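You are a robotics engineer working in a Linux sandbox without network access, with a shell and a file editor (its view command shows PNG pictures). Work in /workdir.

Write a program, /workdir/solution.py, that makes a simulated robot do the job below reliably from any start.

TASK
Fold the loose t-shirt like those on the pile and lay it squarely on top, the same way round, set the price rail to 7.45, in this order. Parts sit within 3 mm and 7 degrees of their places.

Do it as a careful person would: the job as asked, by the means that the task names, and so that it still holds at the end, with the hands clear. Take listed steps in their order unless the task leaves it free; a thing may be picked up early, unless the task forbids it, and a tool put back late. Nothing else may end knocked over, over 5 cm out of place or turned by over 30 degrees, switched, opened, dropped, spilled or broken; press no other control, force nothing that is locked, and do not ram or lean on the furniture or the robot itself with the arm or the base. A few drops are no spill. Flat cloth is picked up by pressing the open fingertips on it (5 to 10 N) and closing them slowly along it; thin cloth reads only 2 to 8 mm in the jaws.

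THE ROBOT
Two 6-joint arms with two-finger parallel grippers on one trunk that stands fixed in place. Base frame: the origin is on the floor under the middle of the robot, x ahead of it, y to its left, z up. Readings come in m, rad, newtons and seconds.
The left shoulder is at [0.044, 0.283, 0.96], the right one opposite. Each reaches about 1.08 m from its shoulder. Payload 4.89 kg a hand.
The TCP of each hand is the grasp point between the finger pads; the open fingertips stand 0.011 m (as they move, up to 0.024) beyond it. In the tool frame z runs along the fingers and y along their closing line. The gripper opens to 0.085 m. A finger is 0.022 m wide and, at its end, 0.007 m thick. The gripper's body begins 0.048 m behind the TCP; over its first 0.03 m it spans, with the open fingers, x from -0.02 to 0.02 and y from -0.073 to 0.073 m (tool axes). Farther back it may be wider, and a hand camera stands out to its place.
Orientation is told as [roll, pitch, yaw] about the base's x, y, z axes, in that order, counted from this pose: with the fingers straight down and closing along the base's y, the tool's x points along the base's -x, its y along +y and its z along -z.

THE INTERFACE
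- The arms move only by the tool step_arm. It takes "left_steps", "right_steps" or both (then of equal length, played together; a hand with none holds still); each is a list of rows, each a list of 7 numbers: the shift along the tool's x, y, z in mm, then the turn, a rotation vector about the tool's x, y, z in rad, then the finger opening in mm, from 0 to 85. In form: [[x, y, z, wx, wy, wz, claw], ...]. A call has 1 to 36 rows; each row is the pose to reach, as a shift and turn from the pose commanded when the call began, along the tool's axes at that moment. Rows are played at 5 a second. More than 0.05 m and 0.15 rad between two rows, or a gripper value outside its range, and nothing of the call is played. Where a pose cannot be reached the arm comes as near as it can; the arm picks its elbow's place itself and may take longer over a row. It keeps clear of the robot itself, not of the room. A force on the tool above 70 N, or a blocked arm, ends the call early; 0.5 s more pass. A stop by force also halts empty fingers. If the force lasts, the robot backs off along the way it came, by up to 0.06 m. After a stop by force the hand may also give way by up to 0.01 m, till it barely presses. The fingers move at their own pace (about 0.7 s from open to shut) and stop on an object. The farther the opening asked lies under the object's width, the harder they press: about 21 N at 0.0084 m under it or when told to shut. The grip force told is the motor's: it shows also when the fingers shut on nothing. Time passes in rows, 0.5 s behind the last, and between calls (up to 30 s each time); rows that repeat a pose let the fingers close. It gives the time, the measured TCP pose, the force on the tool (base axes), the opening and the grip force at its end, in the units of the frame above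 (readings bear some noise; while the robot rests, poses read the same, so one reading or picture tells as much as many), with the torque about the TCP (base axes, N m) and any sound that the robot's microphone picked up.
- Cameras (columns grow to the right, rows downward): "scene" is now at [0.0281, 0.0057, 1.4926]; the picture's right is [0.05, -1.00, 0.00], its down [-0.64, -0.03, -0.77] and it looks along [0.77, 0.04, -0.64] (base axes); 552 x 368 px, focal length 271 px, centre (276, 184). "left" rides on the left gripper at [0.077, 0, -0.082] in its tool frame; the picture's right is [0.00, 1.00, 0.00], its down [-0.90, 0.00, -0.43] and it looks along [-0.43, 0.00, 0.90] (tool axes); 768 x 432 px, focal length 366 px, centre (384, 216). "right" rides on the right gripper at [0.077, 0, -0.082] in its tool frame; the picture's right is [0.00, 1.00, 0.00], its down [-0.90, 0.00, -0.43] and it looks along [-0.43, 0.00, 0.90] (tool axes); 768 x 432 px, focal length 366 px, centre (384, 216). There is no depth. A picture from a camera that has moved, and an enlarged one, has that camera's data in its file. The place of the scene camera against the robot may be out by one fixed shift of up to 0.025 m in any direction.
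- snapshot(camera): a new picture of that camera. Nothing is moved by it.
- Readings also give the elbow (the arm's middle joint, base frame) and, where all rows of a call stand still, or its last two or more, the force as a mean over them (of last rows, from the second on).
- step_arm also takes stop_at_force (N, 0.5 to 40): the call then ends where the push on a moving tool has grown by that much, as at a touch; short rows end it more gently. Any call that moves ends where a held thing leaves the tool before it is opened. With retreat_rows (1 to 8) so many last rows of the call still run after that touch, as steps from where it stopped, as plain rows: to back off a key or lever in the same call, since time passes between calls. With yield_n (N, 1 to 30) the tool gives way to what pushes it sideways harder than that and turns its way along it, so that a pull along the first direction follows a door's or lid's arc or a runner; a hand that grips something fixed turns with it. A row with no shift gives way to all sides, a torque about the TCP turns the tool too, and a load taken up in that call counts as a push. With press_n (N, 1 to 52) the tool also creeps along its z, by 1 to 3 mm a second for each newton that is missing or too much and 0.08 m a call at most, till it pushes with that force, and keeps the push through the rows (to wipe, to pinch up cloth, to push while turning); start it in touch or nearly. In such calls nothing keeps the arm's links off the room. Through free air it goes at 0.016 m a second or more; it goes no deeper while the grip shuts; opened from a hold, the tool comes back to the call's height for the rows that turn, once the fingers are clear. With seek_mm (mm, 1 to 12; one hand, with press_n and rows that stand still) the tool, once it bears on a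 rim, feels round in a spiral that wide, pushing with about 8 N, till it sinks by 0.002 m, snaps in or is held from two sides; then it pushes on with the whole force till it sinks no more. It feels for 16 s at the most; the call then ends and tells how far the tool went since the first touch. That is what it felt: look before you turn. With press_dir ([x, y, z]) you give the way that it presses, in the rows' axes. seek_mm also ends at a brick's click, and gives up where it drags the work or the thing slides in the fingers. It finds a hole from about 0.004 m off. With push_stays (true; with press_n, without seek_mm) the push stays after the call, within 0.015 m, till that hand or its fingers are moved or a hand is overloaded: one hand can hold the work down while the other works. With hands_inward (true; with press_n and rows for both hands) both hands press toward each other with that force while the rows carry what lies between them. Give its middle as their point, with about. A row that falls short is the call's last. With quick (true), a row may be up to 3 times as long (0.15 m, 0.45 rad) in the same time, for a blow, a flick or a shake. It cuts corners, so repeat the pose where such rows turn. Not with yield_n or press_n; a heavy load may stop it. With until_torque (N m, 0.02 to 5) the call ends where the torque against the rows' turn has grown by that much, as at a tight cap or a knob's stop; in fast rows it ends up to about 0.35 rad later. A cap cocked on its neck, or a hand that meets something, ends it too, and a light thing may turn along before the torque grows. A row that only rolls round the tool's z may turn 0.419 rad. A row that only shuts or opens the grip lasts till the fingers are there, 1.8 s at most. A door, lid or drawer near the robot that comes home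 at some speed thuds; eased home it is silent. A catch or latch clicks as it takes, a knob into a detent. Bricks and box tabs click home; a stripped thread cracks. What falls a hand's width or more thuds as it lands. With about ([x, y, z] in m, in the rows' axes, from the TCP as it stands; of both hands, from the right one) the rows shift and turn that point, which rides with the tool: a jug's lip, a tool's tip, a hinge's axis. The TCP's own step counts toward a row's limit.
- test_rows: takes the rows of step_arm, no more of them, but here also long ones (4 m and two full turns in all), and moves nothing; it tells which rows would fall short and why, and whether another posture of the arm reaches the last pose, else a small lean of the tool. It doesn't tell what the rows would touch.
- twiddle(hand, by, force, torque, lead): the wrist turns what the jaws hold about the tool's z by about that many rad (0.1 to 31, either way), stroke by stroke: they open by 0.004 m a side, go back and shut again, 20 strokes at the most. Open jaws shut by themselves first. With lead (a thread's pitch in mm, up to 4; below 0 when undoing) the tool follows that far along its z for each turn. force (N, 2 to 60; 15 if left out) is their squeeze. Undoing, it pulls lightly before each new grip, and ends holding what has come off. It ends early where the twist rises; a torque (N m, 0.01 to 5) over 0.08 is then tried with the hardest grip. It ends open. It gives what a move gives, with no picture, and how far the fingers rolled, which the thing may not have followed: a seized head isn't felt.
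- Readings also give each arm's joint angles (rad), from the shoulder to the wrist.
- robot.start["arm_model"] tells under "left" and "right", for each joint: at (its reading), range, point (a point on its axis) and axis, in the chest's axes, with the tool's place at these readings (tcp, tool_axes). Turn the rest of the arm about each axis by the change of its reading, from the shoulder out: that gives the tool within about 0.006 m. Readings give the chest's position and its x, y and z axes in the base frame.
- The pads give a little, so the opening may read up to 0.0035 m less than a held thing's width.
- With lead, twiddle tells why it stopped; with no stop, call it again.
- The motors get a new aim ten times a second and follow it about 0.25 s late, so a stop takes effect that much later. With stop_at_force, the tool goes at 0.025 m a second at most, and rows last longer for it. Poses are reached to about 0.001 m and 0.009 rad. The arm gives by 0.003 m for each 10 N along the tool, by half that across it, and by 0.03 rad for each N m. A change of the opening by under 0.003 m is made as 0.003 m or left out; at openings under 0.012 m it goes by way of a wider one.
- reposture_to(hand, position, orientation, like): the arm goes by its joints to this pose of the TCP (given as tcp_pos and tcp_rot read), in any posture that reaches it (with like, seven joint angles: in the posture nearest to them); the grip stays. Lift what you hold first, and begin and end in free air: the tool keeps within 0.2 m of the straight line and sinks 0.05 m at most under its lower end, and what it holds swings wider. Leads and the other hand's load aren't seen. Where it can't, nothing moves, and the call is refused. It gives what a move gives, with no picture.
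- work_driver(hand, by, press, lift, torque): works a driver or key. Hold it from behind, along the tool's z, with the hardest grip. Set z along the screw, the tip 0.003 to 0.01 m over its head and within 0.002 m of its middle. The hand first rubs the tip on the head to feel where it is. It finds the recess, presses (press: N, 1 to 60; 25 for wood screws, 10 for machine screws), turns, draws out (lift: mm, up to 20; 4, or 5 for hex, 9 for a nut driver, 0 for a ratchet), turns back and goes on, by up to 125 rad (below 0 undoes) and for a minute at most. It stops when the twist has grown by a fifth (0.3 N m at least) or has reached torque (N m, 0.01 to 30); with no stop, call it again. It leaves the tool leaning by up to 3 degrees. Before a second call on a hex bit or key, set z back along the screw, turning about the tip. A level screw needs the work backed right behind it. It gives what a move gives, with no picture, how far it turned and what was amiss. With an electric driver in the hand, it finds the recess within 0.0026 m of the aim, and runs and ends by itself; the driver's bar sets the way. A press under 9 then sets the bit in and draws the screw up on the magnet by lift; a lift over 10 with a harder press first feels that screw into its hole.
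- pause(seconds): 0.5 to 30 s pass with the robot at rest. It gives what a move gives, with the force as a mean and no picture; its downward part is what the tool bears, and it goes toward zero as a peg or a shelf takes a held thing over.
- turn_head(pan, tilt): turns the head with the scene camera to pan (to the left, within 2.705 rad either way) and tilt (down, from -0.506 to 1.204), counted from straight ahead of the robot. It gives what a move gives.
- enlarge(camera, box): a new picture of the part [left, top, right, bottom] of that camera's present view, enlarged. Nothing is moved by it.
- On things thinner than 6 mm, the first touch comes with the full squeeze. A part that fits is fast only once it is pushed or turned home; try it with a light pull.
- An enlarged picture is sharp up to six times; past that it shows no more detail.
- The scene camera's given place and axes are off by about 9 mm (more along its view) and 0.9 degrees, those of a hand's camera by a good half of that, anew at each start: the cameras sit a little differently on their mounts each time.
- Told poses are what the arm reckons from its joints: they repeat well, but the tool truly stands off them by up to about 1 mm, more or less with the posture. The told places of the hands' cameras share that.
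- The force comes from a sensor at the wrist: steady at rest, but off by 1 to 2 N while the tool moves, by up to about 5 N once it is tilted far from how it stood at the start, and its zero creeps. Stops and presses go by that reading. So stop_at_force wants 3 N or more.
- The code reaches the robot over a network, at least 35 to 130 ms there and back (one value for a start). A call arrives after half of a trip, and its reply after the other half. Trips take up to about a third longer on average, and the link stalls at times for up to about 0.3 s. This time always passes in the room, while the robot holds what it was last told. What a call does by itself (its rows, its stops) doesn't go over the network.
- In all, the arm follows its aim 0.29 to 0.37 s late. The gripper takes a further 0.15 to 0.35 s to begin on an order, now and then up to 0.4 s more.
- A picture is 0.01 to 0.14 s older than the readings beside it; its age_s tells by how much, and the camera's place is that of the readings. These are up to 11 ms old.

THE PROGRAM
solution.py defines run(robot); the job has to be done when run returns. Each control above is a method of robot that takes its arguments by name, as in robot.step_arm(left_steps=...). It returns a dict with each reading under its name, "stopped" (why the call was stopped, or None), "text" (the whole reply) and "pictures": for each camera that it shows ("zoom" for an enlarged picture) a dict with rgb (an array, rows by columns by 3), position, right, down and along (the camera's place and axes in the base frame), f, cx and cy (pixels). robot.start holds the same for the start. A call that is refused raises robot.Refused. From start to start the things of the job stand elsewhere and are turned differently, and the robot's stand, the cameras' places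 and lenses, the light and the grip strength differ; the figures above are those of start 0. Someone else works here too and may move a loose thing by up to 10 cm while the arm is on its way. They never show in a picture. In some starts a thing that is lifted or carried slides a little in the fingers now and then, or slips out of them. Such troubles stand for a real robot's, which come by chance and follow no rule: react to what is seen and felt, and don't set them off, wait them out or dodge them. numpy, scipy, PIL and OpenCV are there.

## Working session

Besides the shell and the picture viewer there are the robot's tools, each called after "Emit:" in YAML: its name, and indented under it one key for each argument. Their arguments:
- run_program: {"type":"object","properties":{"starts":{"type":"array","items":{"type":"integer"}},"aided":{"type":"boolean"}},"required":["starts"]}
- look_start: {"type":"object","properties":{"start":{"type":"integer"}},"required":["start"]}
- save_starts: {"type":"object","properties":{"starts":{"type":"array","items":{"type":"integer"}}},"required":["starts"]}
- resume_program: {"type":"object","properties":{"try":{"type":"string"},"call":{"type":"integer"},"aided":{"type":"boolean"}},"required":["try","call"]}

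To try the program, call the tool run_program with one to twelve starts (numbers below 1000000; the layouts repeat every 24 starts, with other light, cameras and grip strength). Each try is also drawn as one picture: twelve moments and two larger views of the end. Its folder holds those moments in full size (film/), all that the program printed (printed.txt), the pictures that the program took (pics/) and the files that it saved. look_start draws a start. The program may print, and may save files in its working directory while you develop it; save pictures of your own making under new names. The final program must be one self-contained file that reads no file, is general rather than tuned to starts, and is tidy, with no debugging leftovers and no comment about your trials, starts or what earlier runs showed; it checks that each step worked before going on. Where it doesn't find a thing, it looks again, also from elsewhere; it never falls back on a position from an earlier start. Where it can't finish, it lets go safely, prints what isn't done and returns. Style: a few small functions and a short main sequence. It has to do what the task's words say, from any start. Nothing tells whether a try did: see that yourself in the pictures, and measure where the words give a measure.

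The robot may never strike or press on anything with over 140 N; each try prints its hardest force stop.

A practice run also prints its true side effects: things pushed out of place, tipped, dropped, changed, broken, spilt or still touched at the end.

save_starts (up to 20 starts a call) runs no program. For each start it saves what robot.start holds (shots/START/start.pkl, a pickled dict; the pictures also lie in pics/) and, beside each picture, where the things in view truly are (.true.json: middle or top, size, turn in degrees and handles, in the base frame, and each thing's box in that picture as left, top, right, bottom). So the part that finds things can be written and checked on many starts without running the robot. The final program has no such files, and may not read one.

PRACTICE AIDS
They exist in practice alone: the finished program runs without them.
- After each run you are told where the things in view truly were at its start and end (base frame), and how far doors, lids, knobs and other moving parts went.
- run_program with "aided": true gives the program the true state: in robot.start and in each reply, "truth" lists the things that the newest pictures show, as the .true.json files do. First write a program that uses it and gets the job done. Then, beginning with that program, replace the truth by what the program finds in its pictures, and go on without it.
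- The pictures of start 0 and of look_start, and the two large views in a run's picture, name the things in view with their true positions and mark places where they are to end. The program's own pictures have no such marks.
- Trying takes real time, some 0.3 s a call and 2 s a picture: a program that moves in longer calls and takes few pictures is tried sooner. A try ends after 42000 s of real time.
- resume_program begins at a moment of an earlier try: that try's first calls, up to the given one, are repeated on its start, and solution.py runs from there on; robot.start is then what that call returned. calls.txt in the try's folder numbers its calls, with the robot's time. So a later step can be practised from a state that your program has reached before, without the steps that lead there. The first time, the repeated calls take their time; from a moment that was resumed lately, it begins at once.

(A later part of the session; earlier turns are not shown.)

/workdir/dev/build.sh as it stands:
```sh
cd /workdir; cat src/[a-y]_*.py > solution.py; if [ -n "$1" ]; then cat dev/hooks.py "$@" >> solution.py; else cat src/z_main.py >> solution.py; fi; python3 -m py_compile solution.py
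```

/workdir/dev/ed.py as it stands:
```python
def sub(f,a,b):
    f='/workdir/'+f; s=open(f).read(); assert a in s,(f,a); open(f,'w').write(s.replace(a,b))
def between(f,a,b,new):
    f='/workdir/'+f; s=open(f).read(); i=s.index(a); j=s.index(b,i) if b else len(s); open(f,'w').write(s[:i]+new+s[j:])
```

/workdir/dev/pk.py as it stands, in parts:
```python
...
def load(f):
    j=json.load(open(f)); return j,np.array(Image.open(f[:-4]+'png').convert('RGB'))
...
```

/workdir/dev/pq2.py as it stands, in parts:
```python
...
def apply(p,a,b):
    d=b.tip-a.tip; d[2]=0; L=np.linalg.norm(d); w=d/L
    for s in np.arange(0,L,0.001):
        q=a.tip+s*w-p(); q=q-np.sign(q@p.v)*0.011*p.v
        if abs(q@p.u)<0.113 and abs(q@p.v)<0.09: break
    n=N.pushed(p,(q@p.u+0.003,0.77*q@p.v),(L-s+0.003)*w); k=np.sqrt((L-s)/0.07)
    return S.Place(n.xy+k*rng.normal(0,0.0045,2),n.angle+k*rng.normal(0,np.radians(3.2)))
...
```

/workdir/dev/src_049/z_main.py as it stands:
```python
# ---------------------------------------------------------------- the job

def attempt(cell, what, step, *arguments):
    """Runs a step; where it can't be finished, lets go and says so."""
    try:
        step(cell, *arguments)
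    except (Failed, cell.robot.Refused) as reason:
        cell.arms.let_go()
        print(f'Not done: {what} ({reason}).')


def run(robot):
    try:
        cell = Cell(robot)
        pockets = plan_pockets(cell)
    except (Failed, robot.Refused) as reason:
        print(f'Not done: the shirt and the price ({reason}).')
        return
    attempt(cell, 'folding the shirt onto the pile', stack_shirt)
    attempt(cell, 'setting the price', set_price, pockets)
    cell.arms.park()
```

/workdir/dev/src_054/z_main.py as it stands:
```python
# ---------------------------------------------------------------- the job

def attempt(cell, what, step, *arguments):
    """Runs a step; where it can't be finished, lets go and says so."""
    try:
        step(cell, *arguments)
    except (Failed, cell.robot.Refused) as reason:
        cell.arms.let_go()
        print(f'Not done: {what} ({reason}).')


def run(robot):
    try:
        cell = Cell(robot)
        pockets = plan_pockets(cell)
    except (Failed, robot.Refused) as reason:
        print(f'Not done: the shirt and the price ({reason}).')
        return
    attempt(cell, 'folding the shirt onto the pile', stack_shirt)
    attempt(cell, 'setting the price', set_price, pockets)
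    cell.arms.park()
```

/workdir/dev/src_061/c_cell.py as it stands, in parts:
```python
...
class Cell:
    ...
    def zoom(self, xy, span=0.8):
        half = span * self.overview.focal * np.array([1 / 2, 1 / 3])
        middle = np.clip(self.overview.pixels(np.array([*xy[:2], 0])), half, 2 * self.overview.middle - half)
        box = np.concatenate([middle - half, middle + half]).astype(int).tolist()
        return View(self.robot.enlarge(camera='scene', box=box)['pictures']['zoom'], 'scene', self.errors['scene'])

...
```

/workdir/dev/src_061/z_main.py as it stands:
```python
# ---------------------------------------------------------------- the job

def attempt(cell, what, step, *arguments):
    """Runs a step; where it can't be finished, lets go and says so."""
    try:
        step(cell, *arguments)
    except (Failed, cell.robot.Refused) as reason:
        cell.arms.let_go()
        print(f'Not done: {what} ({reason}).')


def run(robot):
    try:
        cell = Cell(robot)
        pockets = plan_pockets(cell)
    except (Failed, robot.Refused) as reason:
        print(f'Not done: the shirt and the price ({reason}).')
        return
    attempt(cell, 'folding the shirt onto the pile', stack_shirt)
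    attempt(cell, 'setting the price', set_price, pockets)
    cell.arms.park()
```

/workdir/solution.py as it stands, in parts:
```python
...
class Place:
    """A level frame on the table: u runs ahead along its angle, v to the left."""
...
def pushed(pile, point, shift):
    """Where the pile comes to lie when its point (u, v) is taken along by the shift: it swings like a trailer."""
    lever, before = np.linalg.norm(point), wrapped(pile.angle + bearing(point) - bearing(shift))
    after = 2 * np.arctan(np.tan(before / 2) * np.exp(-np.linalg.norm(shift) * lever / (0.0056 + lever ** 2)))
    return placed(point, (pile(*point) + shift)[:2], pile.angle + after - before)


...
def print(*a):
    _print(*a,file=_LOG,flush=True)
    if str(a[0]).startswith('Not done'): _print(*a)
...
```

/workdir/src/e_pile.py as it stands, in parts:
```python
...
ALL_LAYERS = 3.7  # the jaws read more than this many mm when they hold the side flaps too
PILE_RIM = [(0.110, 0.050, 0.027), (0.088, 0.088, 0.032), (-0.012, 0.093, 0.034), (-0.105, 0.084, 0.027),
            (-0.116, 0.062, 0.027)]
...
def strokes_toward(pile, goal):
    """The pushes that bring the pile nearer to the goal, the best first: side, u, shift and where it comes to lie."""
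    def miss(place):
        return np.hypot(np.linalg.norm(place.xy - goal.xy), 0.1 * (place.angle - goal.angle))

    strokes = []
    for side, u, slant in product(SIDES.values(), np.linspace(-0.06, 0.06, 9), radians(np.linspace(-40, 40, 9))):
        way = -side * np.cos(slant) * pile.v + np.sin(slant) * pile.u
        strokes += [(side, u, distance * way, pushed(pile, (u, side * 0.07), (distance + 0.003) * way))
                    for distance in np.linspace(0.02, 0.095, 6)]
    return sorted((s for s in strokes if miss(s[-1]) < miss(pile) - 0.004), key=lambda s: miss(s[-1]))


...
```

```bash
cd /workdir && for d in runs/062*; do echo == $d; cat $d/printed.txt | head -3; grep -v "true corners\|holds_cloth\|NOT ARR\|set_down\|home_in" $d/log.txt | grep -A30 "lay_on_pile -> True" | cut -c1-200; grep -m1 find_pile $d/log.txt; grep -A1 LAID $d/log.txt | tail -1; done; cat dev/fin.py; python3 dev/fin.py runs/062*
```

```text
== runs/062_start2018
lay_on_pile -> True t=299 
LAID 
find_pile -> (0.945 -0.053 2.8) t=303 
  PUSH left u -0.015 v 0.101 len 0.095 slant 20 pitch 24 True [0.4, -0.8, -2.2] expect (0.975 -0.146 -4.5) goal (1.011 -0.224 -3.5)
find_pile -> (0.958 -0.146 -10.5) t=319 
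  PUSH right u -0.060 v 0.101 len 0.095 slant 30 pitch 27 True [-0.4, -0.1, -0.5] expect (1.003 -0.230 -1.1) goal (1.011 -0.224 -3.5)
find_pile -> (0.993 -0.233 -4.7) t=334 
find_pile -> (0.993 -0.233 -4.7) t=334 
sticks_out -> 0.006306155612484556 t=334 rss 234
find_pile -> (1.011 -0.224 -3.6) t=39 
      true corners [[-112, -83], [102, -93], [101, 88], [-113, 84]] own [[73, 50], [61, -34], [47, -17], [32, -16]] neck [107, -3] z 0.043 top 0.081
== runs/062_start2034
lay_on_pile -> True t=335 
LAID 
find_pile -> (0.944 -0.048 7.9) t=340 
  PUSH left u 0.000 v 0.101 len 0.095 slant 10 pitch 24 True [-0.3, 0.3, 2.0] expect (0.963 -0.142 -1.2) goal (0.969 -0.273 -33.4)
find_pile -> (0.957 -0.137 0.1) t=356 
  PUSH right u 0.000 v 0.101 len 0.095 slant 20 pitch 36 True [0.8, -0.8, 0.3] expect (0.970 -0.226 -17.3) goal (0.969 -0.273 -33.4)
find_pile -> (0.959 -0.221 -17.4) t=372 
  PUSH right u -0.015 v 0.101 len 0.050 slant 40 pitch 45 True [0.7, -0.7, -0.4] expect (0.966 -0.267 -28.5) goal (0.969 -0.273 -33.4)
find_pile -> (0.955 -0.261 -28.9) t=386 
find_pile -> (0.954 -0.262 -29.8) t=386 
sticks_out -> 0.010106636179240423 t=386 rss 241
find_pile -> (0.969 -0.273 -33.0) t=36 
      true corners [[-98, -83], [116, -77], [95, 103], [-111, 73]] own [[75, 69], [73, -26], [32, 2], [57, 10]] neck [113, 15] z 0.043 top 0.079
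== runs/062_start2035
lay_on_pile -> True t=386 
LAID 
find_pile -> (0.956 -0.054 8.7) t=390 
  PUSH left u 0.000 v 0.101 len 0.095 slant 20 pitch 30 True [-0.4, 0.7, 0.5] expect (0.982 -0.140 -8.7) goal (0.986 -0.195 -25.0)
find_pile -> (0.962 -0.129 -10.3) t=406 
  PUSH left u -0.030 v 0.101 len 0.065 slant 40 pitch 39 True [0.5, -0.1, 0.7] expect (0.983 -0.190 -19.7) goal (0.986 -0.195 -25.0)
find_pile -> (0.968 -0.177 -17.3) t=422 
  PUSH left u -0.030 v 0.101 len 0.020 slant 40 pitch 39 True [-0.1, -0.4, -0.2] expect (0.974 -0.198 -20.0) goal (0.986 -0.195 -25.0)
find_pile -> (0.971 -0.191 -20.7) t=436 
find_pile -> (0.966 -0.190 -21.0) t=436 
sticks_out -> 0.012664208952028076 t=436 rss 240
find_pile -> (0.986 -0.195 -25.0) t=36 
      true corners [[-112, -86], [97, -95], [94, 95], [-113, 76]] own [[91, 61], [67, -16], [42, -3], [46, 7]] neck [102, 6] z 0.043 top 0.077
== runs/062_start2036
lay_on_pile -> True t=312 
LAID 
find_pile -> (0.948 -0.062 -2.0) t=316 
  PUSH left u -0.000 v 0.101 len 0.095 slant 10 pitch 27 True [-1.6, 0.7, 0.1] expect (0.951 -0.158 -11.1) goal (0.961 -0.250 -34.7)
find_pile -> (0.939 -0.159 -16.2) t=332 
  PUSH right u -0.030 v 0.101 len 0.095 slant 40 pitch 45 True [1.4, 3.0, -1.0] expect (0.959 -0.249 -31.1) goal (0.961 -0.250 -34.7)
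find_pile -> (0.932 -0.240 -38.5) t=347 
  PUSH right u -0.060 v -0.101 len 0.020 slant 40 pitch -0 True [-1.9, -1.3, 2.0] expect (0.955 -0.236 -38.6) goal (0.961 -0.250 -34.7)
find_pile -> (0.948 -0.232 -38.7) t=358 
find_pile -> (0.948 -0.232 -38.9) t=358 
sticks_out -> 0.010435755270933787 t=358 rss 239
find_pile -> (0.961 -0.251 -34.7) t=35 
      true corners [[-113, -81], [99, -103], [95, 89], [-104, 88]] own [[68, 77], [74, -39], [46, -15], [36, -12]] neck [105, -12] z 0.043 top 0.079
== runs/062_start2040
lay_on_pile -> True t=268 
LAID 
find_pile -> (0.943 -0.106 22.8) t=272 
  PUSH right u 0.030 v 0.101 len 0.095 slant -30 pitch 18 True [-0.1, 1.5, -0.4] expect (0.940 -0.203 29.1) goal (0.948 -0.199 29.8)
find_pile -> (0.958 -0.200 31.7) t=287 
find_pile -> (0.958 -0.200 31.8) t=287 
sticks_out -> 0.011058558010366898 t=287 rss 239
find_pile -> (0.948 -0.199 29.6) t=37 
      true corners [[-105, -92], [100, -97], [94, 95], [-112, 72]] own [[54, 75], [67, -22], [47, -7], [50, -1]] neck [103, -3] z 0.043 top 0.080
== runs/062_start2043
lay_on_pile -> True t=373 
LAID 
find_pile -> (0.950 -0.047 7.6) t=378 
  PUSH left u -0.000 v 0.101 len 0.095 slant 40 pitch 36 True [-1.3, 0.7, -0.4] expect (0.987 -0.109 -22.3) goal (0.981 -0.106 -20.7)
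find_pile -> (0.959 -0.098 -20.3) t=394 
find_pile -> (0.957 -0.098 -21.0) t=394 
sticks_out -> 0.012826800011039998 t=394 rss 241
find_pile -> (0.980 -0.105 -20.4) t=35 
      true corners [[-103, -79], [106, -81], [91, 106], [-108, 85]] own [[88, 73], [73, -28], [58, 1], [43, 5]] neck [110, 18] z 0.043 top 0.076
# fin.py dirs: the last close views of pile and rail of each try
import sys,glob,json,numpy as np
from PIL import Image,ImageDraw
ds=sys.argv[1:]; W,H=330,220; n=5
m=Image.new('RGB',(W*n,2*H*((len(ds)+n-1)//n)))
for i,d in enumerate(ds):
    fs=sorted(glob.glob(d+'/pics/*zoom.json'),key=lambda f:int(f.split('/')[-1].split('_')[0]))
    F=[json.load(open(f)) for f in fs]; key='f' if 'f' in F[0] else [k for k in F[0] if 'focal' in k][0]
    top=max(x[key] for x in F); close=[f for f,x in zip(fs,F) if x[key]>0.95*top]
    for r,f in enumerate((close[0],close[-1])):
        im=Image.open(f[:-4]+'png').resize((W,H),Image.LANCZOS); ImageDraw.Draw(im).text((3,3),d[-4:],fill='white')
        m.paste(im,(W*(i%n),H*(2*(i//n)+r)))
m.save('pics/m.png')
```

```bash
cd /workdir && python3 - <<'EOF'
import glob,json
from PIL import Image,ImageDraw
ds=sorted(glob.glob('runs/062*')); W,H=552,368
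m=Image.new('RGB',(W*3,H*2))
for i,d in enumerate(ds):
    fs=sorted(glob.glob(d+'/pics/*zoom.png'),key=lambda f:int(f.split('/')[-1].split('_')[0]))
    im=Image.open(fs[-1]).resize((W,H),Image.LANCZOS); ImageDraw.Draw(im).text((3,3),d[-4:],fill='white'); m.paste(im,(W*(i%3),H*(i//3)))
m.save('pics/m.png')
EOF
```

```text
(no output)
```

View /workdir/pics/m.png

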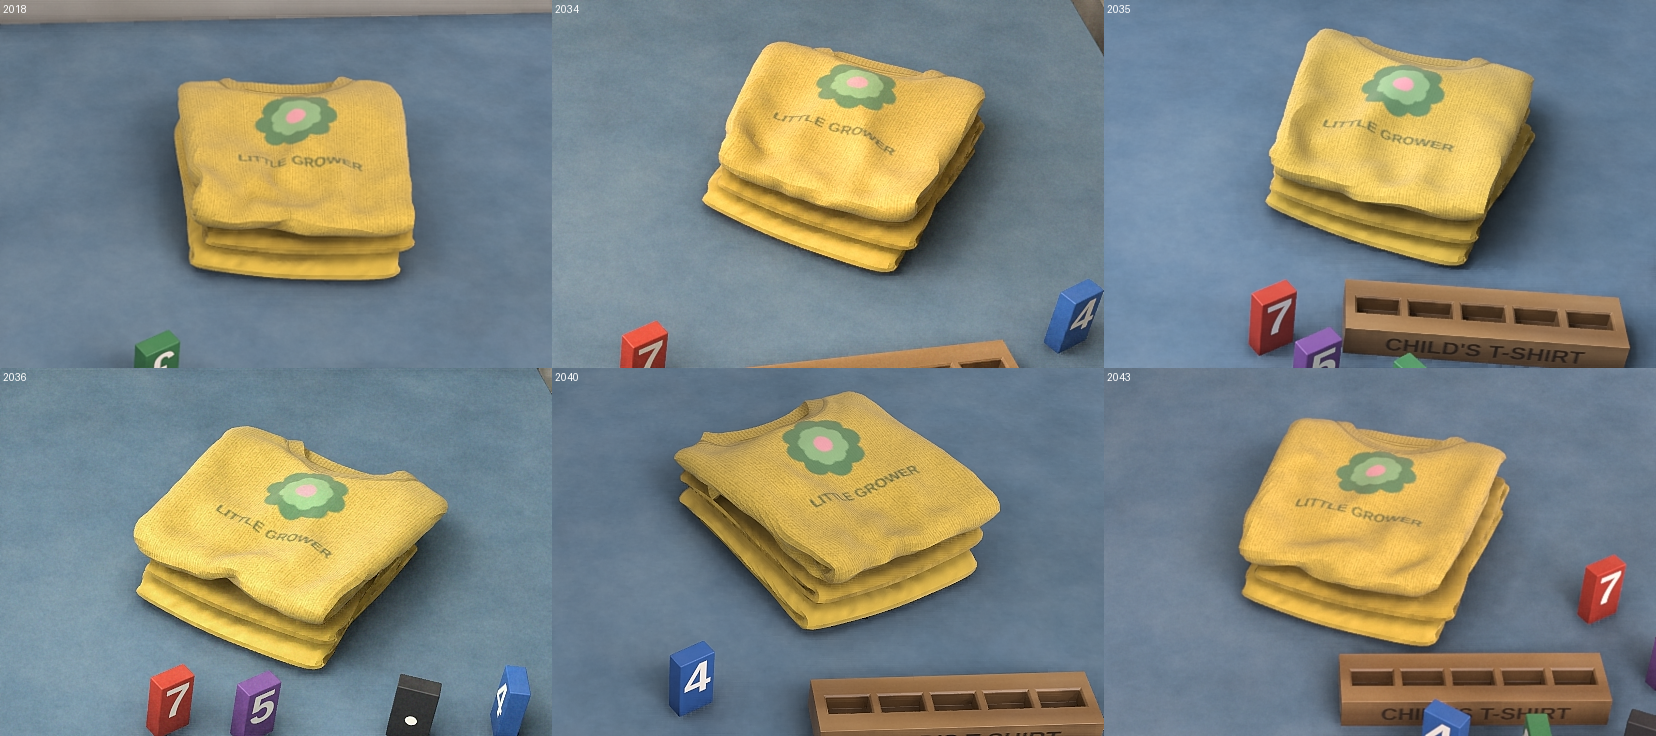

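```bash
cd /workdir && bash dev/build.sh && cat > dev/pf.py <<'EOF'
import re,glob,sys,numpy as np,importlib.util
spec=importlib.util.spec_from_file_location('s','solution.py'); S=importlib.util.module_from_spec(spec); spec.loader.exec_module(S)
D=[]
for f in sorted(glob.glob('runs/062*/log.txt')):
    L=[l for l in open(f) if l.startswith('find_pile') or 'PUSH' in l]
    P=lambda l:(lambda x,y,a:S.Place((x,y),np.radians(a)))(*map(float,re.search(r'\((.*?)\)',l).group(1).split()))
    for i,l in enumerate(L):
        if 'PUSH' in l:
            u,v,n,s=map(float,re.search(r'u (\S+) v (\S+) len (\S+) slant (\S+)',l).groups()); D.append((P(L[i-1]),u,np.sign(v),n,np.radians(s),P(L[i+1])))
for k in (1,0.8,0.7,0.6,0.5,0.4):
  for du in (0,0.5):
    R=[]
    for p,u,side,n,s,q in D:
        e=S.pushed(p,(u+du*(1-k)*n*np.sin(s),side*0.07),(n+0.003)*(-side*np.cos(s)*p.v+k*np.sin(s)*p.u)); R.append([*(1000*(q.xy-e.xy)),np.degrees(q.angle-e.angle)])
    R=np.array(R); print(k,du,R.mean(0).round(1),np.sqrt((R**2).mean(0)).round(1))
EOF
python3 dev/pf.py
```

```text
1 0 [-11.1   5.2  -1.3] [15.9  7.   3.4]
1 0.5 [-11.1   5.2  -1.3] [15.9  7.   3.4]
0.8 0 [-8.6  4.5 -3.7] [13.   7.5  6.2]
0.8 0.5 [-7.2  3.9 -2.5] [10.8  6.4  4.5]
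0.7 0 [-7.4  4.  -4.9] [11.6  8.   7.9]
0.7 0.5 [-5.3  3.3 -3.1] [8.4 6.3 5.2]
0.6 0 [-6.2  3.5 -6.1] [10.3  8.5  9.6]
0.6 0.5 [-3.3  2.8 -3.7] [6.2 6.4 6. ]
0.5 0 [-4.9  2.9 -7.3] [ 9.1  9.2 11.3]
0.5 0.5 [-1.3  2.2 -4.3] [4.5 6.6 6.8]
0.4 0 [-3.6  2.2 -8.6] [ 8.   9.9 13. ]
0.4 0.5 [ 0.7  1.8 -4.9] [4.2 6.9 7.6]
```

```bash
cd /workdir && sed -i 's/for k in (1,0.8,0.7,0.6,0.5,0.4):/for k in (0.7,0.6,0.5):/; s/for du in (0,0.5):/for du in (0.75,1,1.25):/' dev/pf.py && python3 dev/pf.py
```

```text
0.7 0.75 [-4.3  2.7 -2.2] [7.  5.5 4. ]
0.7 1 [-3.3  2.  -1.3] [5.9 4.8 3. ]
0.7 1.25 [-2.4  1.1 -0.5] [5.2 4.5 2.3]
0.6 0.75 [-2.   2.  -2.5] [4.7 5.4 4.3]
0.6 1 [-0.7  1.  -1.4] [4.2 4.8 2.9]
0.6 1.25 [ 0.4 -0.3 -0.3] [4.7 5.  2.3]
0.5 0.75 [ 0.3  1.3 -2.9] [4.  5.5 4.7]
0.5 1 [ 1.8 -0.1 -1.5] [5.2 5.2 3. ]
0.5 1.25 [ 3.2 -1.7 -0.2] [6.9 6.2 2.5]
```

```bash
cd /workdir && python3 - <<'EOF'
import sys; sys.path.insert(0,'dev')
from ed import *
between('src/e_pile.py',"        way = -side * np.cos(slant)","    return sorted((s for s in strokes",'''        for distance in np.linspace(0.02, 0.095, 6):
            along, across = distance * np.sin(slant), -side * distance * np.cos(slant) * pile.v
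            there = pushed(pile, (u + SLIP * along, side * 0.07), across + (1 - SLIP) * along * pile.u)
            strokes.append((side, u, across + along * pile.u, there))
''')
sub('src/e_pile.py',"PILE_RIM = ","SLIP = 0.4  # the share of a pushing finger's way along the pile's side that the pile doesn't follow\nPILE_RIM = ")
sub('dev/pq2.py',"n=N.pushed(p,(q@p.u+0.003,0.77*q@p.v),(L-s+0.003)*w);","al=(L-s+0.003)*w@p.u; n=N.pushed(p,(q@p.u+0.4*al,0.77*q@p.v),(L-s+0.003)*w-0.4*al*p.u);")
EOF
bash dev/build.sh && awk 'length>120' solution.py; sed -n '/^def pushed/,/^def sticks_out/p' solution.py; python3 dev/pq2.py solution.py 40 20
```

```text
def pushed(pile, point, shift):
    """Where the pile comes to lie when its point (u, v) is taken along by the shift: it swings like a trailer."""
    lever, before = np.linalg.norm(point), wrapped(pile.angle + bearing(point) - bearing(shift))
    after = 2 * np.arctan(np.tan(before / 2) * np.exp(-np.linalg.norm(shift) * lever / (0.0056 + lever ** 2)))
    return placed(point, (pile(*point) + shift)[:2], pile.angle + after - before)


def strokes_toward(pile, goal):
    """The pushes that bring the pile nearer to the goal, the best first: side, u, shift and where it comes to lie."""
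    def miss(place):
        return np.hypot(np.linalg.norm(place.xy - goal.xy), 0.1 * (place.angle - goal.angle))

    strokes = []
    for side, u, slant in product(SIDES.values(), np.linspace(-0.06, 0.06, 9), radians(np.linspace(-40, 40, 9))):
        for distance in np.linspace(0.02, 0.095, 6):
            along, across = distance * np.sin(slant), -side * distance * np.cos(slant) * pile.v
            there = pushed(pile, (u + SLIP * along, side * 0.07), across + (1 - SLIP) * along * pile.u)
            strokes.append((side, u, across + along * pile.u, there))
    return sorted((s for s in strokes if miss(s[-1]) < miss(pile) - 0.004), key=lambda s: miss(s[-1]))


def push_pile(cell, pile, goal):
    """Pushes the bottom of the pile toward the goal with the side of a fingertip; tells whether it could reach."""
    arms = cell.arms
    arms.park()
    for (side, u, shift, there), pitch, hand in product(strokes_toward(pile, goal), radians(range(0, 46, 3)), SIDES):
        touch = Pose(pile(u, side * 0.101, 0.012), aim(pile.angle, pitch, -side * radians(13), -side * np.pi / 2), 0)
        start, end = touch.moved(side * 0.025 * pile.v), carried(touch, pile, there)._replace(tip=touch.tip + shift)
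        above = start.moved(0.1 * UP - 0.04 * pile.u)
        if all(arms.reaches(hand, pose) for pose in (above, start, end)):
            if arms.move(hand, above, start) and not cell.cloth_has_moved():
                arms.move(hand, touch, end, step=0.008)
                arms.move(hand, arms.pose[hand].moved(side * 0.025 * there.v))
            arms.lift(0.14)
            return True
    return False


def return_pile(cell, home):
    """Pushes the pile back to where it stood before it was drawn within reach."""
    for _ in range(7):
        pile = find_pile(cell, FULL_PILE, 0.012)
        if pile.near(home, 0.025, 20) or not push_pile(cell, pile, home):
            break
    if not pile.near(home, 0.045, 27):
        raise Failed('the pile is not back in its place')


def sticks_out(cell):
0 [ 0.969 -0.273] -33.0 pushes 3.3 max 4 stuck 0 dist 18/24 ang 6/14 from right 12  0.05s/push
1 [ 0.958 -0.249] -33.0 pushes 3.0 max 4 stuck 0 dist 17/24 ang 6/16 from right 9  0.05s/push
2 [ 0.986 -0.197] -25.0 pushes 2.3 max 3 stuck 0 dist 16/24 ang 7/16 from right 12  0.05s/push
3 [ 0.992 -0.239] 24.0 pushes 2.0 max 2 stuck 0 dist 8/23 ang 3/12 from right 0  0.05s/push
4 [ 1.03 -0.24] 5.0 pushes 2.4 max 3 stuck 0 dist 15/25 ang 4/10 from right 1  0.05s/push
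5 [ 0.896 -0.325] -4.0 pushes 2.0 max 2 stuck 0 dist 8/18 ang 3/9 from right 0  0.05s/push
6 [ 1.01 -0.24] 10.0 pushes 2.0 max 2 stuck 0 dist 8/18 ang 4/12 from right 0  0.05s/push
7 [ 0.946 -0.197] 30.0 pushes 1.0 max 1 stuck 0 dist 14/25 ang 5/14 from right 0  0.05s/push
8 [ 0.98  -0.107] -20.0 pushes 1.2 max 2 stuck 0 dist 16/24 ang 4/12 from right 7  0.05s/push
9 [ 1.01  -0.225] -4.0 pushes 2.1 max 3 stuck 0 dist 14/24 ang 5/10 from right 0  0.05s/push
10 [ 0.953 -0.143] 23.0 pushes 1.0 max 1 stuck 0 dist 7/20 ang 3/7 from right 0  0.04s/push
11 [ 0.987 -0.204] -17.0 pushes 2.0 max 3 stuck 0 dist 14/25 ang 5/14 from right 2  0.05s/push
12 [ 0.974 -0.118] 10.0 pushes 1.0 max 1 stuck 0 dist 6/16 ang 3/11 from right 0  0.05s/push
13 [ 1.03 -0.1 ] -25.0 pushes 3.2 max 4 stuck 0 dist 16/24 ang 5/12 from right 54  0.05s/push
14 [ 1.04 -0.15] 25.0 pushes 2.0 max 3 stuck 0 dist 11/21 ang 3/10 from right 1  0.04s/push
```

```bash
cd /workdir && cp solution.py dev/final_063.py && cp -r src dev/src_063 && grep -c "_LOG\|open(" solution.py
```

```text
0
```

Emit:
run_program:
  starts: [2044,2045,2046,2047,2048,2049,2050,2051,2052,2053,2054,2055]

```text
start 2044: the program ran to its end; ended at 427 s after 226 calls; force stops 0; side effects: none; picture: runs/063_start2044/film.png
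truly, at the start (base frame, m): yellow t-shirt middle [0.87, 0.229, 0.742], its own corners (two of the hem, then the upper outer ends) [[0.641, 0.059, 0.742], [0.636, 0.392, 0.742], [0.981, 0.483, 0.743], [0.989, -0.021, 0.743]], the middle of its top edge [1.073, 0.232, 0.742], 100% lying open; price rail middle [0.699, -0.239, 0.753], turned -87.0 degrees; green pound tile middle [0.636, -0.165, 0.766], turned 38.0 degrees; red seven tile middle [0.625, -0.298, 0.766], turned -43.0 degrees; black point tile middle [0.667, -0.406, 0.766], turned -137.0 degrees; blue four tile middle [0.664, -0.105, 0.766], turned 39.0 degrees; purple five tile middle [0.619, -0.372, 0.766], turned 88.0 degrees
truly, at the end (base frame, m): yellow t-shirt middle [0.905, -0.21, 0.797], its own corners (two of the hem, then the upper outer ends) [[0.986, -0.172, 0.785], [0.964, -0.216, 0.792], [0.953, -0.203, 0.799], [0.95, -0.238, 0.804]], the middle of its top edge [1.022, -0.224, 0.783], 29% lying open; price rail middle [0.698, -0.238, 0.753], turned -87.0 degrees; green pound tile middle [0.693, -0.162, 0.779], turned 92.0 degrees; red seven tile middle [0.695, -0.201, 0.779], turned 93.0 degrees; black point tile middle [0.697, -0.238, 0.779], turned -87.0 degrees; blue four tile middle [0.7, -0.276, 0.779], turned 93.0 degrees; purple five tile middle [0.702, -0.314, 0.779], turned 93.0 degrees; blue seed tube middle [0.736, -0.85, 0.769], turned -90.0 degrees; soil tamper middle [0.803, -0.85, 0.775], turned -90.0 degrees

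start 2045: the program ran to its end; ended at 507 s after 258 calls; force stops 0; side effects: none; picture: runs/063_start2045/film.png
truly, at the start (base frame, m): yellow t-shirt middle [0.894, 0.246, 0.742], its own corners (two of the hem, then the upper outer ends) [[0.656, 0.091, 0.742], [0.672, 0.424, 0.742], [1.02, 0.487, 0.743], [0.998, -0.01, 0.743]], the middle of its top edge [1.097, 0.238, 0.742], 100% lying open; price rail middle [0.722, -0.24, 0.753], turned -89.0 degrees; green pound tile middle [0.655, -0.205, 0.766], turned 78.0 degrees; red seven tile middle [0.765, -0.02, 0.766], turned 93.0 degrees; black point tile middle [0.754, -0.419, 0.766], turned -49.0 degrees; blue four tile middle [0.757, -0.069, 0.766], turned -74.0 degrees; purple five tile middle [0.693, -0.374, 0.766], turned 58.0 degrees; folded yellow t-shirt middle [0.948, -0.249, 0.771], turned -83.0 degrees; folded yellow t-shirt middle [0.948, -0.241, 0.75], turned -86.0 degrees
truly, at the end (base frame, m): yellow t-shirt middle [0.94, -0.26, 0.795], its own corners (two of the hem, then the upper outer ends) [[1.029, -0.222, 0.789], [1.02, -0.288, 0.791], [0.99, -0.247, 0.787], [0.984, -0.264, 0.802]], the middle of its top edge [1.058, -0.25, 0.783], 29% lying open; price rail middle [0.72, -0.237, 0.753], turned -88.0 degrees; green pound tile middle [0.717, -0.161, 0.779], turned 92.0 degrees; red seven tile middle [0.719, -0.199, 0.779], turned 92.0 degrees; black point tile middle [0.72, -0.236, 0.779], turned 92.0 degrees; blue four tile middle [0.721, -0.275, 0.779], turned -88.0 degrees; purple five tile middle [0.722, -0.313, 0.779], turned 92.0 degrees; blue seed tube middle [0.736, -0.85, 0.769], turned -90.0 degrees; soil tamper middle [0.803, -0.85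, 0.775], turned -90.0 degrees

start 2046: the program ran to its end; ended at 679 s after 357 calls; force stops 0; side effects: none; picture: runs/063_start2046/film.png
truly, at the start (base frame, m): yellow t-shirt middle [0.875, 0.258, 0.742], its own corners (two of the hem, then the upper outer ends) [[0.638, 0.099, 0.742], [0.649, 0.431, 0.742], [0.998, 0.506, 0.743], [0.982, 0.002, 0.743]], the middle of its top edge [1.078, 0.251, 0.742], 100% lying open; price rail middle [0.72, -0.26, 0.753], turned -90.0 degrees; green pound tile middle [0.798, -0.356, 0.766], turned 6.0 degrees; red seven tile middle [0.659, -0.167, 0.766], turned -165.0 degrees; black point tile middle [0.837, -0.005, 0.766], turned 168.0 degrees; blue four tile middle [0.633, -0.011, 0.766], turned -42.0 degrees; purple five tile middle [0.77, -0.104, 0.766], turned -11.0 degrees
truly, at the end (base frame, m): yellow t-shirt middle [0.954, -0.293, 0.796], its own corners (two of the hem, then the upper outer ends) [[1.044, -0.249, 0.796], [1.038, -0.34, 0.79], [1.003, -0.304, 0.787], [1.012, -0.299, 0.797]], the middle of its top edge [1.068, -0.307, 0.783], 29% lying open; price rail middle [0.716, -0.259, 0.753], turned -91.0 degrees; green pound tile middle [0.718, -0.183, 0.779], turned 88.0 degrees; red seven tile middle [0.717, -0.221, 0.779], turned -92.0 degrees; black point tile middle [0.717, -0.259, 0.779], turned -91.0 degrees; blue four tile middle [0.715, -0.297, 0.779], turned 89.0 degrees; purple five tile middle [0.715, -0.335, 0.779], turned 89.0 degrees; blue seed tube middle [0.736, -0.85, 0.769], turned -90.0 degrees; soil tamper middle [0.803, -0.85, 0.775], turned -90.0 degrees

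start 2047: the program ran to its end; ended at 587 s after 291 calls; force stops 0; side effects: none; picture: runs/063_start2047/film.png
truly, at the start (base frame, m): yellow t-shirt middle [0.887, 0.335, 0.742], its own corners (two of the hem, then the upper outer ends) [[0.652, 0.174, 0.742], [0.66, 0.507, 0.742], [1.008, 0.585, 0.743], [0.996, 0.081, 0.743]], the middle of its top edge [1.09, 0.331, 0.742], 100% lying open; price rail middle [0.691, -0.182, 0.753], turned -93.0 degrees; green pound tile middle [0.771, -0.358, 0.766], turned -25.0 degrees; red seven tile middle [0.721, 0.081, 0.766], turned -142.0 degrees; black point tile middle [0.622, 0.152, 0.766], turned 20.0 degrees; blue four tile middle [0.636, -0.095, 0.766], turned 95.0 degrees; purple five tile middle [0.787, 0.082, 0.766], turned -117.0 degrees; folded yellow t-shirt middle [0.922, -0.1, 0.771], turned -93.0 degrees; folded yellow t-shirt middle [0.92, -0.1, 0.75], turned -96.0 degrees
truly, at the end (base frame, m): yellow t-shirt middle [0.91, -0.096, 0.795], its own corners (two of the hem, then the upper outer ends) [[1.009, -0.047, 0.796], [0.986, -0.123, 0.789], [0.966, -0.113, 0.799], [0.957, -0.109, 0.81]], the middle of its top edge [1.023, -0.104, 0.783], 29% lying open; price rail middle [0.686, -0.181, 0.753], turned -93.0 degrees; green pound tile middle [0.69, -0.105, 0.779], turned 86.0 degrees; red seven tile middle [0.688, -0.143, 0.779], turned -93.0 degrees; black point tile middle [0.686, -0.181, 0.779], turned 87.0 degrees; blue four tile middle [0.684, -0.219, 0.779], turned 87.0 degrees; purple five tile middle [0.681, -0.256, 0.779], turned -93.0 degrees; blue seed tube middle [0.736, -0.75, 0.769], turned -90.0 degrees; soil tamper middle [0.803, -0.75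, 0.775], turned -90.0 degrees; dust blower middle [0.736, -0.816, 0.782], turned -90.0 degrees; purple seed tube middle [0.669, -0.882, 0.769], turned -90.0 degrees; yellow seed tube middle [0.803, -0.816, 0.769], turned -90.0 degrees; red seed tube middle [0.736, -0.882, 0.769], turned -90.0 degrees

start 2048: the program ran to its end; ended at 630 s after 298 calls; force stops 0; side effects: none; picture: runs/063_start2048/film.png
truly, at the start (base frame, m): yellow t-shirt middle [0.87, 0.253, 0.742], its own corners (two of the hem, then the upper outer ends) [[0.645, 0.077, 0.742], [0.632, 0.41, 0.742], [0.975, 0.51, 0.743], [0.995, 0.005, 0.743]], the middle of its top edge [1.073, 0.261, 0.742], 100% lying open; price rail middle [0.704, -0.263, 0.753], turned -90.0 degrees; green pound tile middle [0.645, -0.245, 0.766], turned -99.0 degrees; red seven tile middle [0.788, -0.01, 0.766], turned -168.0 degrees; black point tile middle [0.816, -0.098, 0.766], turned 73.0 degrees; blue four tile middle [0.653, -0.083, 0.766], turned 175.0 degrees; purple five tile middle [0.747, -0.12, 0.766], turned 167.0 degrees; folded yellow t-shirt middle [0.915, -0.29, 0.771], turned -75.0 degrees; folded yellow t-shirt middle [0.914, -0.281, 0.75], turned -78.0 degrees
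truly, at the end (base frame, m): yellow t-shirt middle [0.899, -0.298, 0.796], its own corners (two of the hem, then the upper outer ends) [[0.963, -0.219, 0.786], [0.983, -0.303, 0.786], [0.941, -0.279, 0.795], [0.961, -0.305, 0.804]], the middle of its top edge [1.011, -0.271, 0.783], 29% lying open; price rail middle [0.704, -0.262, 0.753], turned -90.0 degrees; green pound tile middle [0.703, -0.186, 0.779], turned -90.0 degrees; red seven tile middle [0.703, -0.224, 0.779], turned -90.0 degrees; black point tile middle [0.704, -0.262, 0.779], turned 91.0 degrees; blue four tile middle [0.703, -0.3, 0.779], turned -89.0 degrees; purple five tile middle [0.704, -0.338, 0.779], turned -90.0 degrees; blue seed tube middle [0.736, -0.85, 0.769], turned -90.0 degrees; soil tamper middle [0.803, -0.85, 0.775], turned -90.0 degrees

start 2049: the program ran to its end; ended at 531 s after 277 calls; force stops 0; side effects: none; picture: runs/063_start2049/film.png
truly, at the start (base frame, m): yellow t-shirt middle [0.861, 0.34, 0.742], its own corners (two of the hem, then the upper outer ends) [[0.622, 0.185, 0.742], [0.638, 0.518, 0.742], [0.988, 0.587, 0.743], [0.964, 0.083, 0.743]], the middle of its top edge [1.064, 0.331, 0.742], 100% lying open; price rail middle [0.709, -0.293, 0.753], turned -87.0 degrees; green pound tile middle [0.621, -0.218, 0.766], turned -2.0 degrees; red seven tile middle [0.724, -0.06, 0.766], turned -131.0 degrees; black point tile middle [0.775, -0.014, 0.766], turned 119.0 degrees; blue four tile middle [0.682, -0.004, 0.766], turned -85.0 degrees; purple five tile middle [0.645, -0.313, 0.766], turned 48.0 degrees
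truly, at the end (base frame, m): yellow t-shirt middle [0.935, -0.11, 0.795], its own corners (two of the hem, then the upper outer ends) [[1.016, -0.05, 0.789], [1.0, -0.132, 0.786], [0.986, -0.105, 0.792], [0.978, -0.132, 0.807]], the middle of its top edge [1.058, -0.115, 0.783], 30% lying open; price rail middle [0.705, -0.292, 0.753], turned -88.0 degrees; green pound tile middle [0.702, -0.216, 0.779], turned 92.0 degrees; red seven tile middle [0.703, -0.254, 0.779], turned -88.0 degrees; black point tile middle [0.705, -0.293, 0.779], turned 92.0 degrees; blue four tile middle [0.707, -0.331, 0.779], turned -87.0 degrees; purple five tile middle [0.707, -0.368, 0.779], turned 92.0 degrees; blue seed tube middle [0.736, -0.75, 0.769], turned -90.0 degrees; soil tamper middle [0.803, -0.75, 0.775], turned -90.0 degrees; dust blower middle [0.736, -0.816, 0.782], turned -90.0 degrees; purple seed tube middle [0.669, -0.882, 0.769], turned -90.0 degrees; yellow seed tube middle [0.803, -0.816, 0.769], turned -90.0 degrees; red seed tube middle [0.736, -0.882, 0.769], turned -90.0 degrees

start 2050: the program ran to its end; ended at 812 s after 423 calls; force stops 0; side effects: none; picture: runs/063_start2050/film.png
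truly, at the start (base frame, m): yellow t-shirt middle [0.923, 0.347, 0.742], its own corners (two of the hem, then the upper outer ends) [[0.668, 0.218, 0.742], [0.721, 0.547, 0.742], [1.076, 0.578, 0.743], [0.996, 0.08, 0.742]], the middle of its top edge [1.123, 0.315, 0.742], 100% lying open; price rail middle [0.763, -0.166, 0.753], turned -90.0 degrees; green pound tile middle [0.702, -0.129, 0.766], turned 102.0 degrees; red seven tile middle [0.713, 0.069, 0.766], turned 101.0 degrees; black point tile middle [0.792, 0.025, 0.766], turned -130.0 degrees; blue four tile middle [0.853, 0.121, 0.766], turned 116.0 degrees; purple five tile middle [0.745, -0.013, 0.766], turned -91.0 degrees
truly, at the end (base frame, m): yellow t-shirt middle [0.944, -0.153, 0.796], its own corners (two of the hem, then the upper outer ends) [[0.996, -0.066, 0.786], [1.034, -0.165, 0.786], [0.988, -0.135, 0.788], [0.997, -0.147, 0.802]], the middle of its top edge [1.053, -0.106, 0.783], 30% lying open; price rail middle [0.764, -0.168, 0.753], turned -90.0 degrees; green pound tile middle [0.763, -0.092, 0.779], turned 90.0 degrees; red seven tile middle [0.764, -0.13, 0.779], turned 90.0 degrees; black point tile middle [0.764, -0.168, 0.779], turned -90.0 degrees; blue four tile middle [0.764, -0.206, 0.779], turned 90.0 degrees; purple five tile middle [0.765, -0.244, 0.779], turned -89.0 degrees; blue seed tube middle [0.786, -0.75, 0.769], turned -90.0 degrees; dust blower middle [0.786, -0.816, 0.782], turned -90.0 degrees; soil tamper middle [0.853, -0.75, 0.775], turned -90.0 degrees; purple seed tube middle [0.719, -0.882, 0.769], turned -90.0 degrees; yellow seed tube middle [0.853, -0.816, 0.769], turned -90.0 degrees; red seed tube middle [0.786, -0.882, 0.769],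 turned -90.0 degrees

start 2051: the program ran to its end; ended at 470 s after 254 calls; force stops 0; side effects: none; picture: runs/063_start2051/film.png
truly, at the start (base frame, m): yellow t-shirt middle [0.862, 0.259, 0.742], its own corners (two of the hem, then the upper outer ends) [[0.63, 0.093, 0.742], [0.631, 0.426, 0.742], [0.977, 0.511, 0.743], [0.977, 0.006, 0.743]], the middle of its top edge [1.065, 0.259, 0.742], 100% lying open; price rail middle [0.705, -0.217, 0.753], turned -92.0 degrees; green pound tile middle [0.642, -0.247, 0.766], turned -2.0 degrees; red seven tile middle [0.77, 0.017, 0.766], turned -133.0 degrees; black point tile middle [0.682, -0.407, 0.766], turned 63.0 degrees; blue four tile middle [0.748, -0.368, 0.766], turned -148.0 degrees; purple five tile middle [0.647, -0.188, 0.766], turned -62.0 degrees
truly, at the end (base frame, m): yellow t-shirt middle [0.912, -0.19, 0.796], its own corners (two of the hem, then the upper outer ends) [[0.984, -0.125, 0.785], [0.998, -0.2, 0.789], [0.967, -0.171, 0.796], [0.959, -0.189, 0.809]], the middle of its top edge [1.019, -0.143, 0.783], 30% lying open; price rail middle [0.705, -0.212, 0.753], turned -92.0 degrees; green pound tile middle [0.708, -0.136, 0.779], turned 87.0 degrees; red seven tile middle [0.707, -0.174, 0.779], turned -92.0 degrees; black point tile middle [0.705, -0.212, 0.779], turned 88.0 degrees; blue four tile middle [0.704, -0.25, 0.779], turned -92.0 degrees; purple five tile middle [0.703, -0.288, 0.779], turned 88.0 degrees; blue seed tube middle [0.736, -0.85, 0.769], turned -90.0 degrees; soil tamper middle [0.803, -0.85, 0.775], turned -90.0 degrees

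start 2052: the program ran to its end; ended at 530 s after 273 calls; force stops 0; side effects: none; picture: runs/063_start2052/film.png
truly, at the start (base frame, m): yellow t-shirt middle [0.843, 0.176, 0.742], its own corners (two of the hem, then the upper outer ends) [[0.618, 0.002, 0.742], [0.606, 0.334, 0.742], [0.949, 0.432, 0.743], [0.967, -0.072, 0.743]], the middle of its top edge [1.046, 0.183, 0.742], 100% lying open; price rail middle [0.72, -0.26, 0.753], turned -90.0 degrees; green pound tile middle [0.633, -0.181, 0.766], turned 94.0 degrees; red seven tile middle [0.772, -0.465, 0.766], turned 119.0 degrees; black point tile middle [0.817, -0.024, 0.766], turned 176.0 degrees; blue four tile middle [0.716, -0.391, 0.766], turned 142.0 degrees; purple five tile middle [0.779, -0.3, 0.766], turned -172.0 degrees
truly, at the end (base frame, m): yellow t-shirt middle [0.989, -0.253, 0.796], its own corners (two of the hem, then the upper outer ends) [[1.033, -0.151, 0.783], [1.074, -0.25, 0.795], [1.037, -0.235, 0.789], [1.042, -0.271, 0.809]], the middle of its top edge [1.098, -0.218, 0.783], 29% lying open; price rail middle [0.715, -0.259, 0.753], turned -90.0 degrees; green pound tile middle [0.714, -0.182, 0.779], turned 89.0 degrees; red seven tile middle [0.714, -0.22, 0.779], turned -90.0 degrees; black point tile middle [0.715, -0.258, 0.779], turned -89.0 degrees; blue four tile middle [0.715, -0.297, 0.779], turned -89.0 degrees; purple five tile middle [0.716, -0.334, 0.779], turned -90.0 degrees; blue seed tube middle [0.736, -0.85, 0.769], turned -90.0 degrees; soil tamper middle [0.803, -0.85, 0.775], turned -90.0 degrees

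start 2053: the program ran to its end; ended at 424 s after 225 calls; force stops 0; side effects: none; picture: runs/063_start2053/film.png
truly, at the start (base frame, m): yellow t-shirt middle [0.874, 0.231, 0.742], its own corners (two of the hem, then the upper outer ends) [[0.67, 0.031, 0.742], [0.62, 0.36, 0.742], [0.95, 0.497, 0.743], [1.026, -0.002, 0.743]], the middle of its top edge [1.075, 0.261, 0.742], 100% lying open; price rail middle [0.72, -0.26, 0.753], turned -90.0 degrees; green pound tile middle [0.654, -0.214, 0.766], turned -124.0 degrees; red seven tile middle [0.671, -0.124, 0.766], turned -55.0 degrees; black point tile middle [0.713, -0.07, 0.766], turned -19.0 degrees; blue four tile middle [0.682, -0.394, 0.766], turned -34.0 degrees; purple five tile middle [0.619, -0.338, 0.766], turned 92.0 degrees
truly, at the end (base frame, m): yellow t-shirt middle [0.964, -0.212, 0.795], its own corners (two of the hem, then the upper outer ends) [[1.078, -0.16, 0.789], [1.044, -0.255, 0.793], [1.016, -0.218, 0.788], [1.009, -0.244, 0.802]], the middle of its top edge [1.074, -0.248, 0.783], 30% lying open; price rail middle [0.72, -0.26, 0.753], turned -90.0 degrees; green pound tile middle [0.72, -0.184, 0.779], turned -90.0 degrees; red seven tile middle [0.72, -0.222, 0.779], turned 90.0 degrees; black point tile middle [0.72, -0.26, 0.779], turned 90.0 degrees; blue four tile middle [0.72, -0.298, 0.779], turned 90.0 degrees; purple five tile middle [0.719, -0.335, 0.779], turned 90.0 degrees; blue seed tube middle [0.736, -0.85, 0.769], turned -90.0 degrees; soil tamper middle [0.803, -0.85, 0.775], turned -90.0 degrees

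start 2054: the program ran to its end; ended at 506 s after 270 calls; force stops 0; side effects: none; picture: runs/063_start2054/film.png
truly, at the start (base frame, m): yellow t-shirt middle [0.885, 0.231, 0.742], its own corners (two of the hem, then the upper outer ends) [[0.665, 0.05, 0.742], [0.643, 0.382, 0.742], [0.984, 0.49, 0.743], [1.016, -0.013, 0.743]], the middle of its top edge [1.088, 0.244, 0.742], 100% lying open; price rail middle [0.72, -0.26, 0.753], turned -90.0 degrees; green pound tile middle [0.65, -0.386, 0.766], turned -94.0 degrees; red seven tile middle [0.656, -0.08, 0.766], turned 16.0 degrees; black point tile middle [0.75, -0.045, 0.766], turned 49.0 degrees; blue four tile middle [0.628, -0.189, 0.766], turned -151.0 degrees; purple five tile middle [0.805, -0.057, 0.766], turned 89.0 degrees; folded yellow t-shirt middle [0.963, -0.213, 0.771], turned -74.0 degrees; folded yellow t-shirt middle [0.962, -0.205, 0.75], turned -76.0 degrees
truly, at the end (base frame, m): yellow t-shirt middle [0.948, -0.202, 0.796], its own corners (two of the hem, then the upper outer ends) [[1.023, -0.133, 0.794], [1.028, -0.196, 0.788], [0.982, -0.196, 0.8], [1.004, -0.183, 0.805]], the middle of its top edge [1.052, -0.184, 0.783], 27% lying open; price rail middle [0.723, -0.262, 0.753], turned -91.0 degrees; green pound tile middle [0.724, -0.186, 0.779], turned -90.0 degrees; red seven tile middle [0.723, -0.225, 0.779], turned 89.0 degrees; black point tile middle [0.723, -0.262, 0.779], turned 89.0 degrees; blue four tile middle [0.722, -0.3, 0.779], turned -91.0 degrees; purple five tile middle [0.721, -0.339, 0.779], turned 89.0 degrees; blue seed tube middle [0.736, -0.85, 0.769], turned -90.0 degrees; soil tamper middle [0.803, -0.85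, 0.775], turned -90.0 degrees

start 2055: the program ran to its end; ended at 521 s after 262 calls; force stops 0; side effects: none; picture: runs/063_start2055/film.png
truly, at the start (base frame, m): yellow t-shirt middle [0.874, 0.31, 0.742], its own corners (two of the hem, then the upper outer ends) [[0.643, 0.143, 0.742], [0.643, 0.476, 0.742], [0.989, 0.562, 0.743], [0.989, 0.057, 0.743]], the middle of its top edge [1.077, 0.31, 0.742], 100% lying open; price rail middle [0.719, -0.158, 0.753], turned -86.0 degrees; green pound tile middle [0.641, -0.233, 0.766], turned -137.0 degrees; red seven tile middle [0.731, 0.126, 0.766], turned 157.0 degrees; black point tile middle [0.698, -0.352, 0.766], turned -158.0 degrees; blue four tile middle [0.651, -0.133, 0.766], turned 21.0 degrees; purple five tile middle [0.78, 0.065, 0.766], turned -86.0 degrees; folded yellow t-shirt middle [0.923, -0.113, 0.771], turned -87.0 degrees; folded yellow t-shirt middle [0.923, -0.108, 0.75], turned -89.0 degrees
truly, at the end (base frame, m): yellow t-shirt middle [0.91, -0.106, 0.796], its own corners (two of the hem, then the upper outer ends) [[1.001, -0.051, 0.791], [0.984, -0.11, 0.798], [0.954, -0.105, 0.793], [0.956, -0.123, 0.809]], the middle of its top edge [1.02, -0.101, 0.783], 28% lying open; price rail middle [0.72, -0.157, 0.753], turned -87.0 degrees; green pound tile middle [0.716, -0.081, 0.779], turned -87.0 degrees; red seven tile middle [0.718, -0.119, 0.779], turned -87.0 degrees; black point tile middle [0.721, -0.157, 0.779], turned -87.0 degrees; blue four tile middle [0.722, -0.195, 0.779], turned 93.0 degrees; purple five tile middle [0.725, -0.233, 0.779], turned -86.0 degrees; blue seed tube middle [0.736, -0.75, 0.769], turned -90.0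 degrees; dust blower middle [0.736, -0.816, 0.782], turned -90.0 degrees; soil tamper middle [0.803, -0.75, 0.775], turned -90.0 degrees; purple seed tube middle [0.669, -0.882, 0.769], turned -90.0 degrees; yellow seed tube middle [0.803, -0.816, 0.769], turned -90.0 degrees; red seed tube middle [0.736, -0.882, 0.769], turned -90.0 degrees
```

```bash
cd /workdir && cmp solution.py dev/final_063.py && for d in runs/063*; do echo -n "$d: "; cat $d/printed.txt | tr '\n' ' '; echo; done; python3 - <<'EOF'
import glob,json
from PIL import Image,ImageDraw
ds=sorted(glob.glob('runs/063*')); W,H=480,320
for name,pick in (('m',0),('m2',-1)):
    m=Image.new('RGB',(W*4,H*3))
    for i,d in enumerate(ds):
        fs=sorted(glob.glob(d+'/pics/*zoom.json'),key=lambda f:int(f.split('/')[-1].split('_')[0]))
        F=[json.load(open(f)) for f in fs]; key='f' if 'f' in F[0] else [k for k in F[0] if 'focal' in k][0]
        top=max(x[key] for x in F); close=[f for f,x in zip(fs,F) if x[key]>0.95*top]
        im=Image.open(close[pick][:-4]+'png').resize((W,H),Image.LANCZOS); ImageDraw.Draw(im).text((3,3),d[-4:],fill='white'); m.paste(im,(W*(i%4),H*(i//4)))
    m.save('pics/%s.png'%name)
EOF
```

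```text
runs/063_start2044: 
runs/063_start2045: 
runs/063_start2046: 
runs/063_start2047: 
runs/063_start2048: 
runs/063_start2049: 
runs/063_start2050: 
runs/063_start2051: 
runs/063_start2052: 
runs/063_start2053: 
runs/063_start2054: 
runs/063_start2055: 
```

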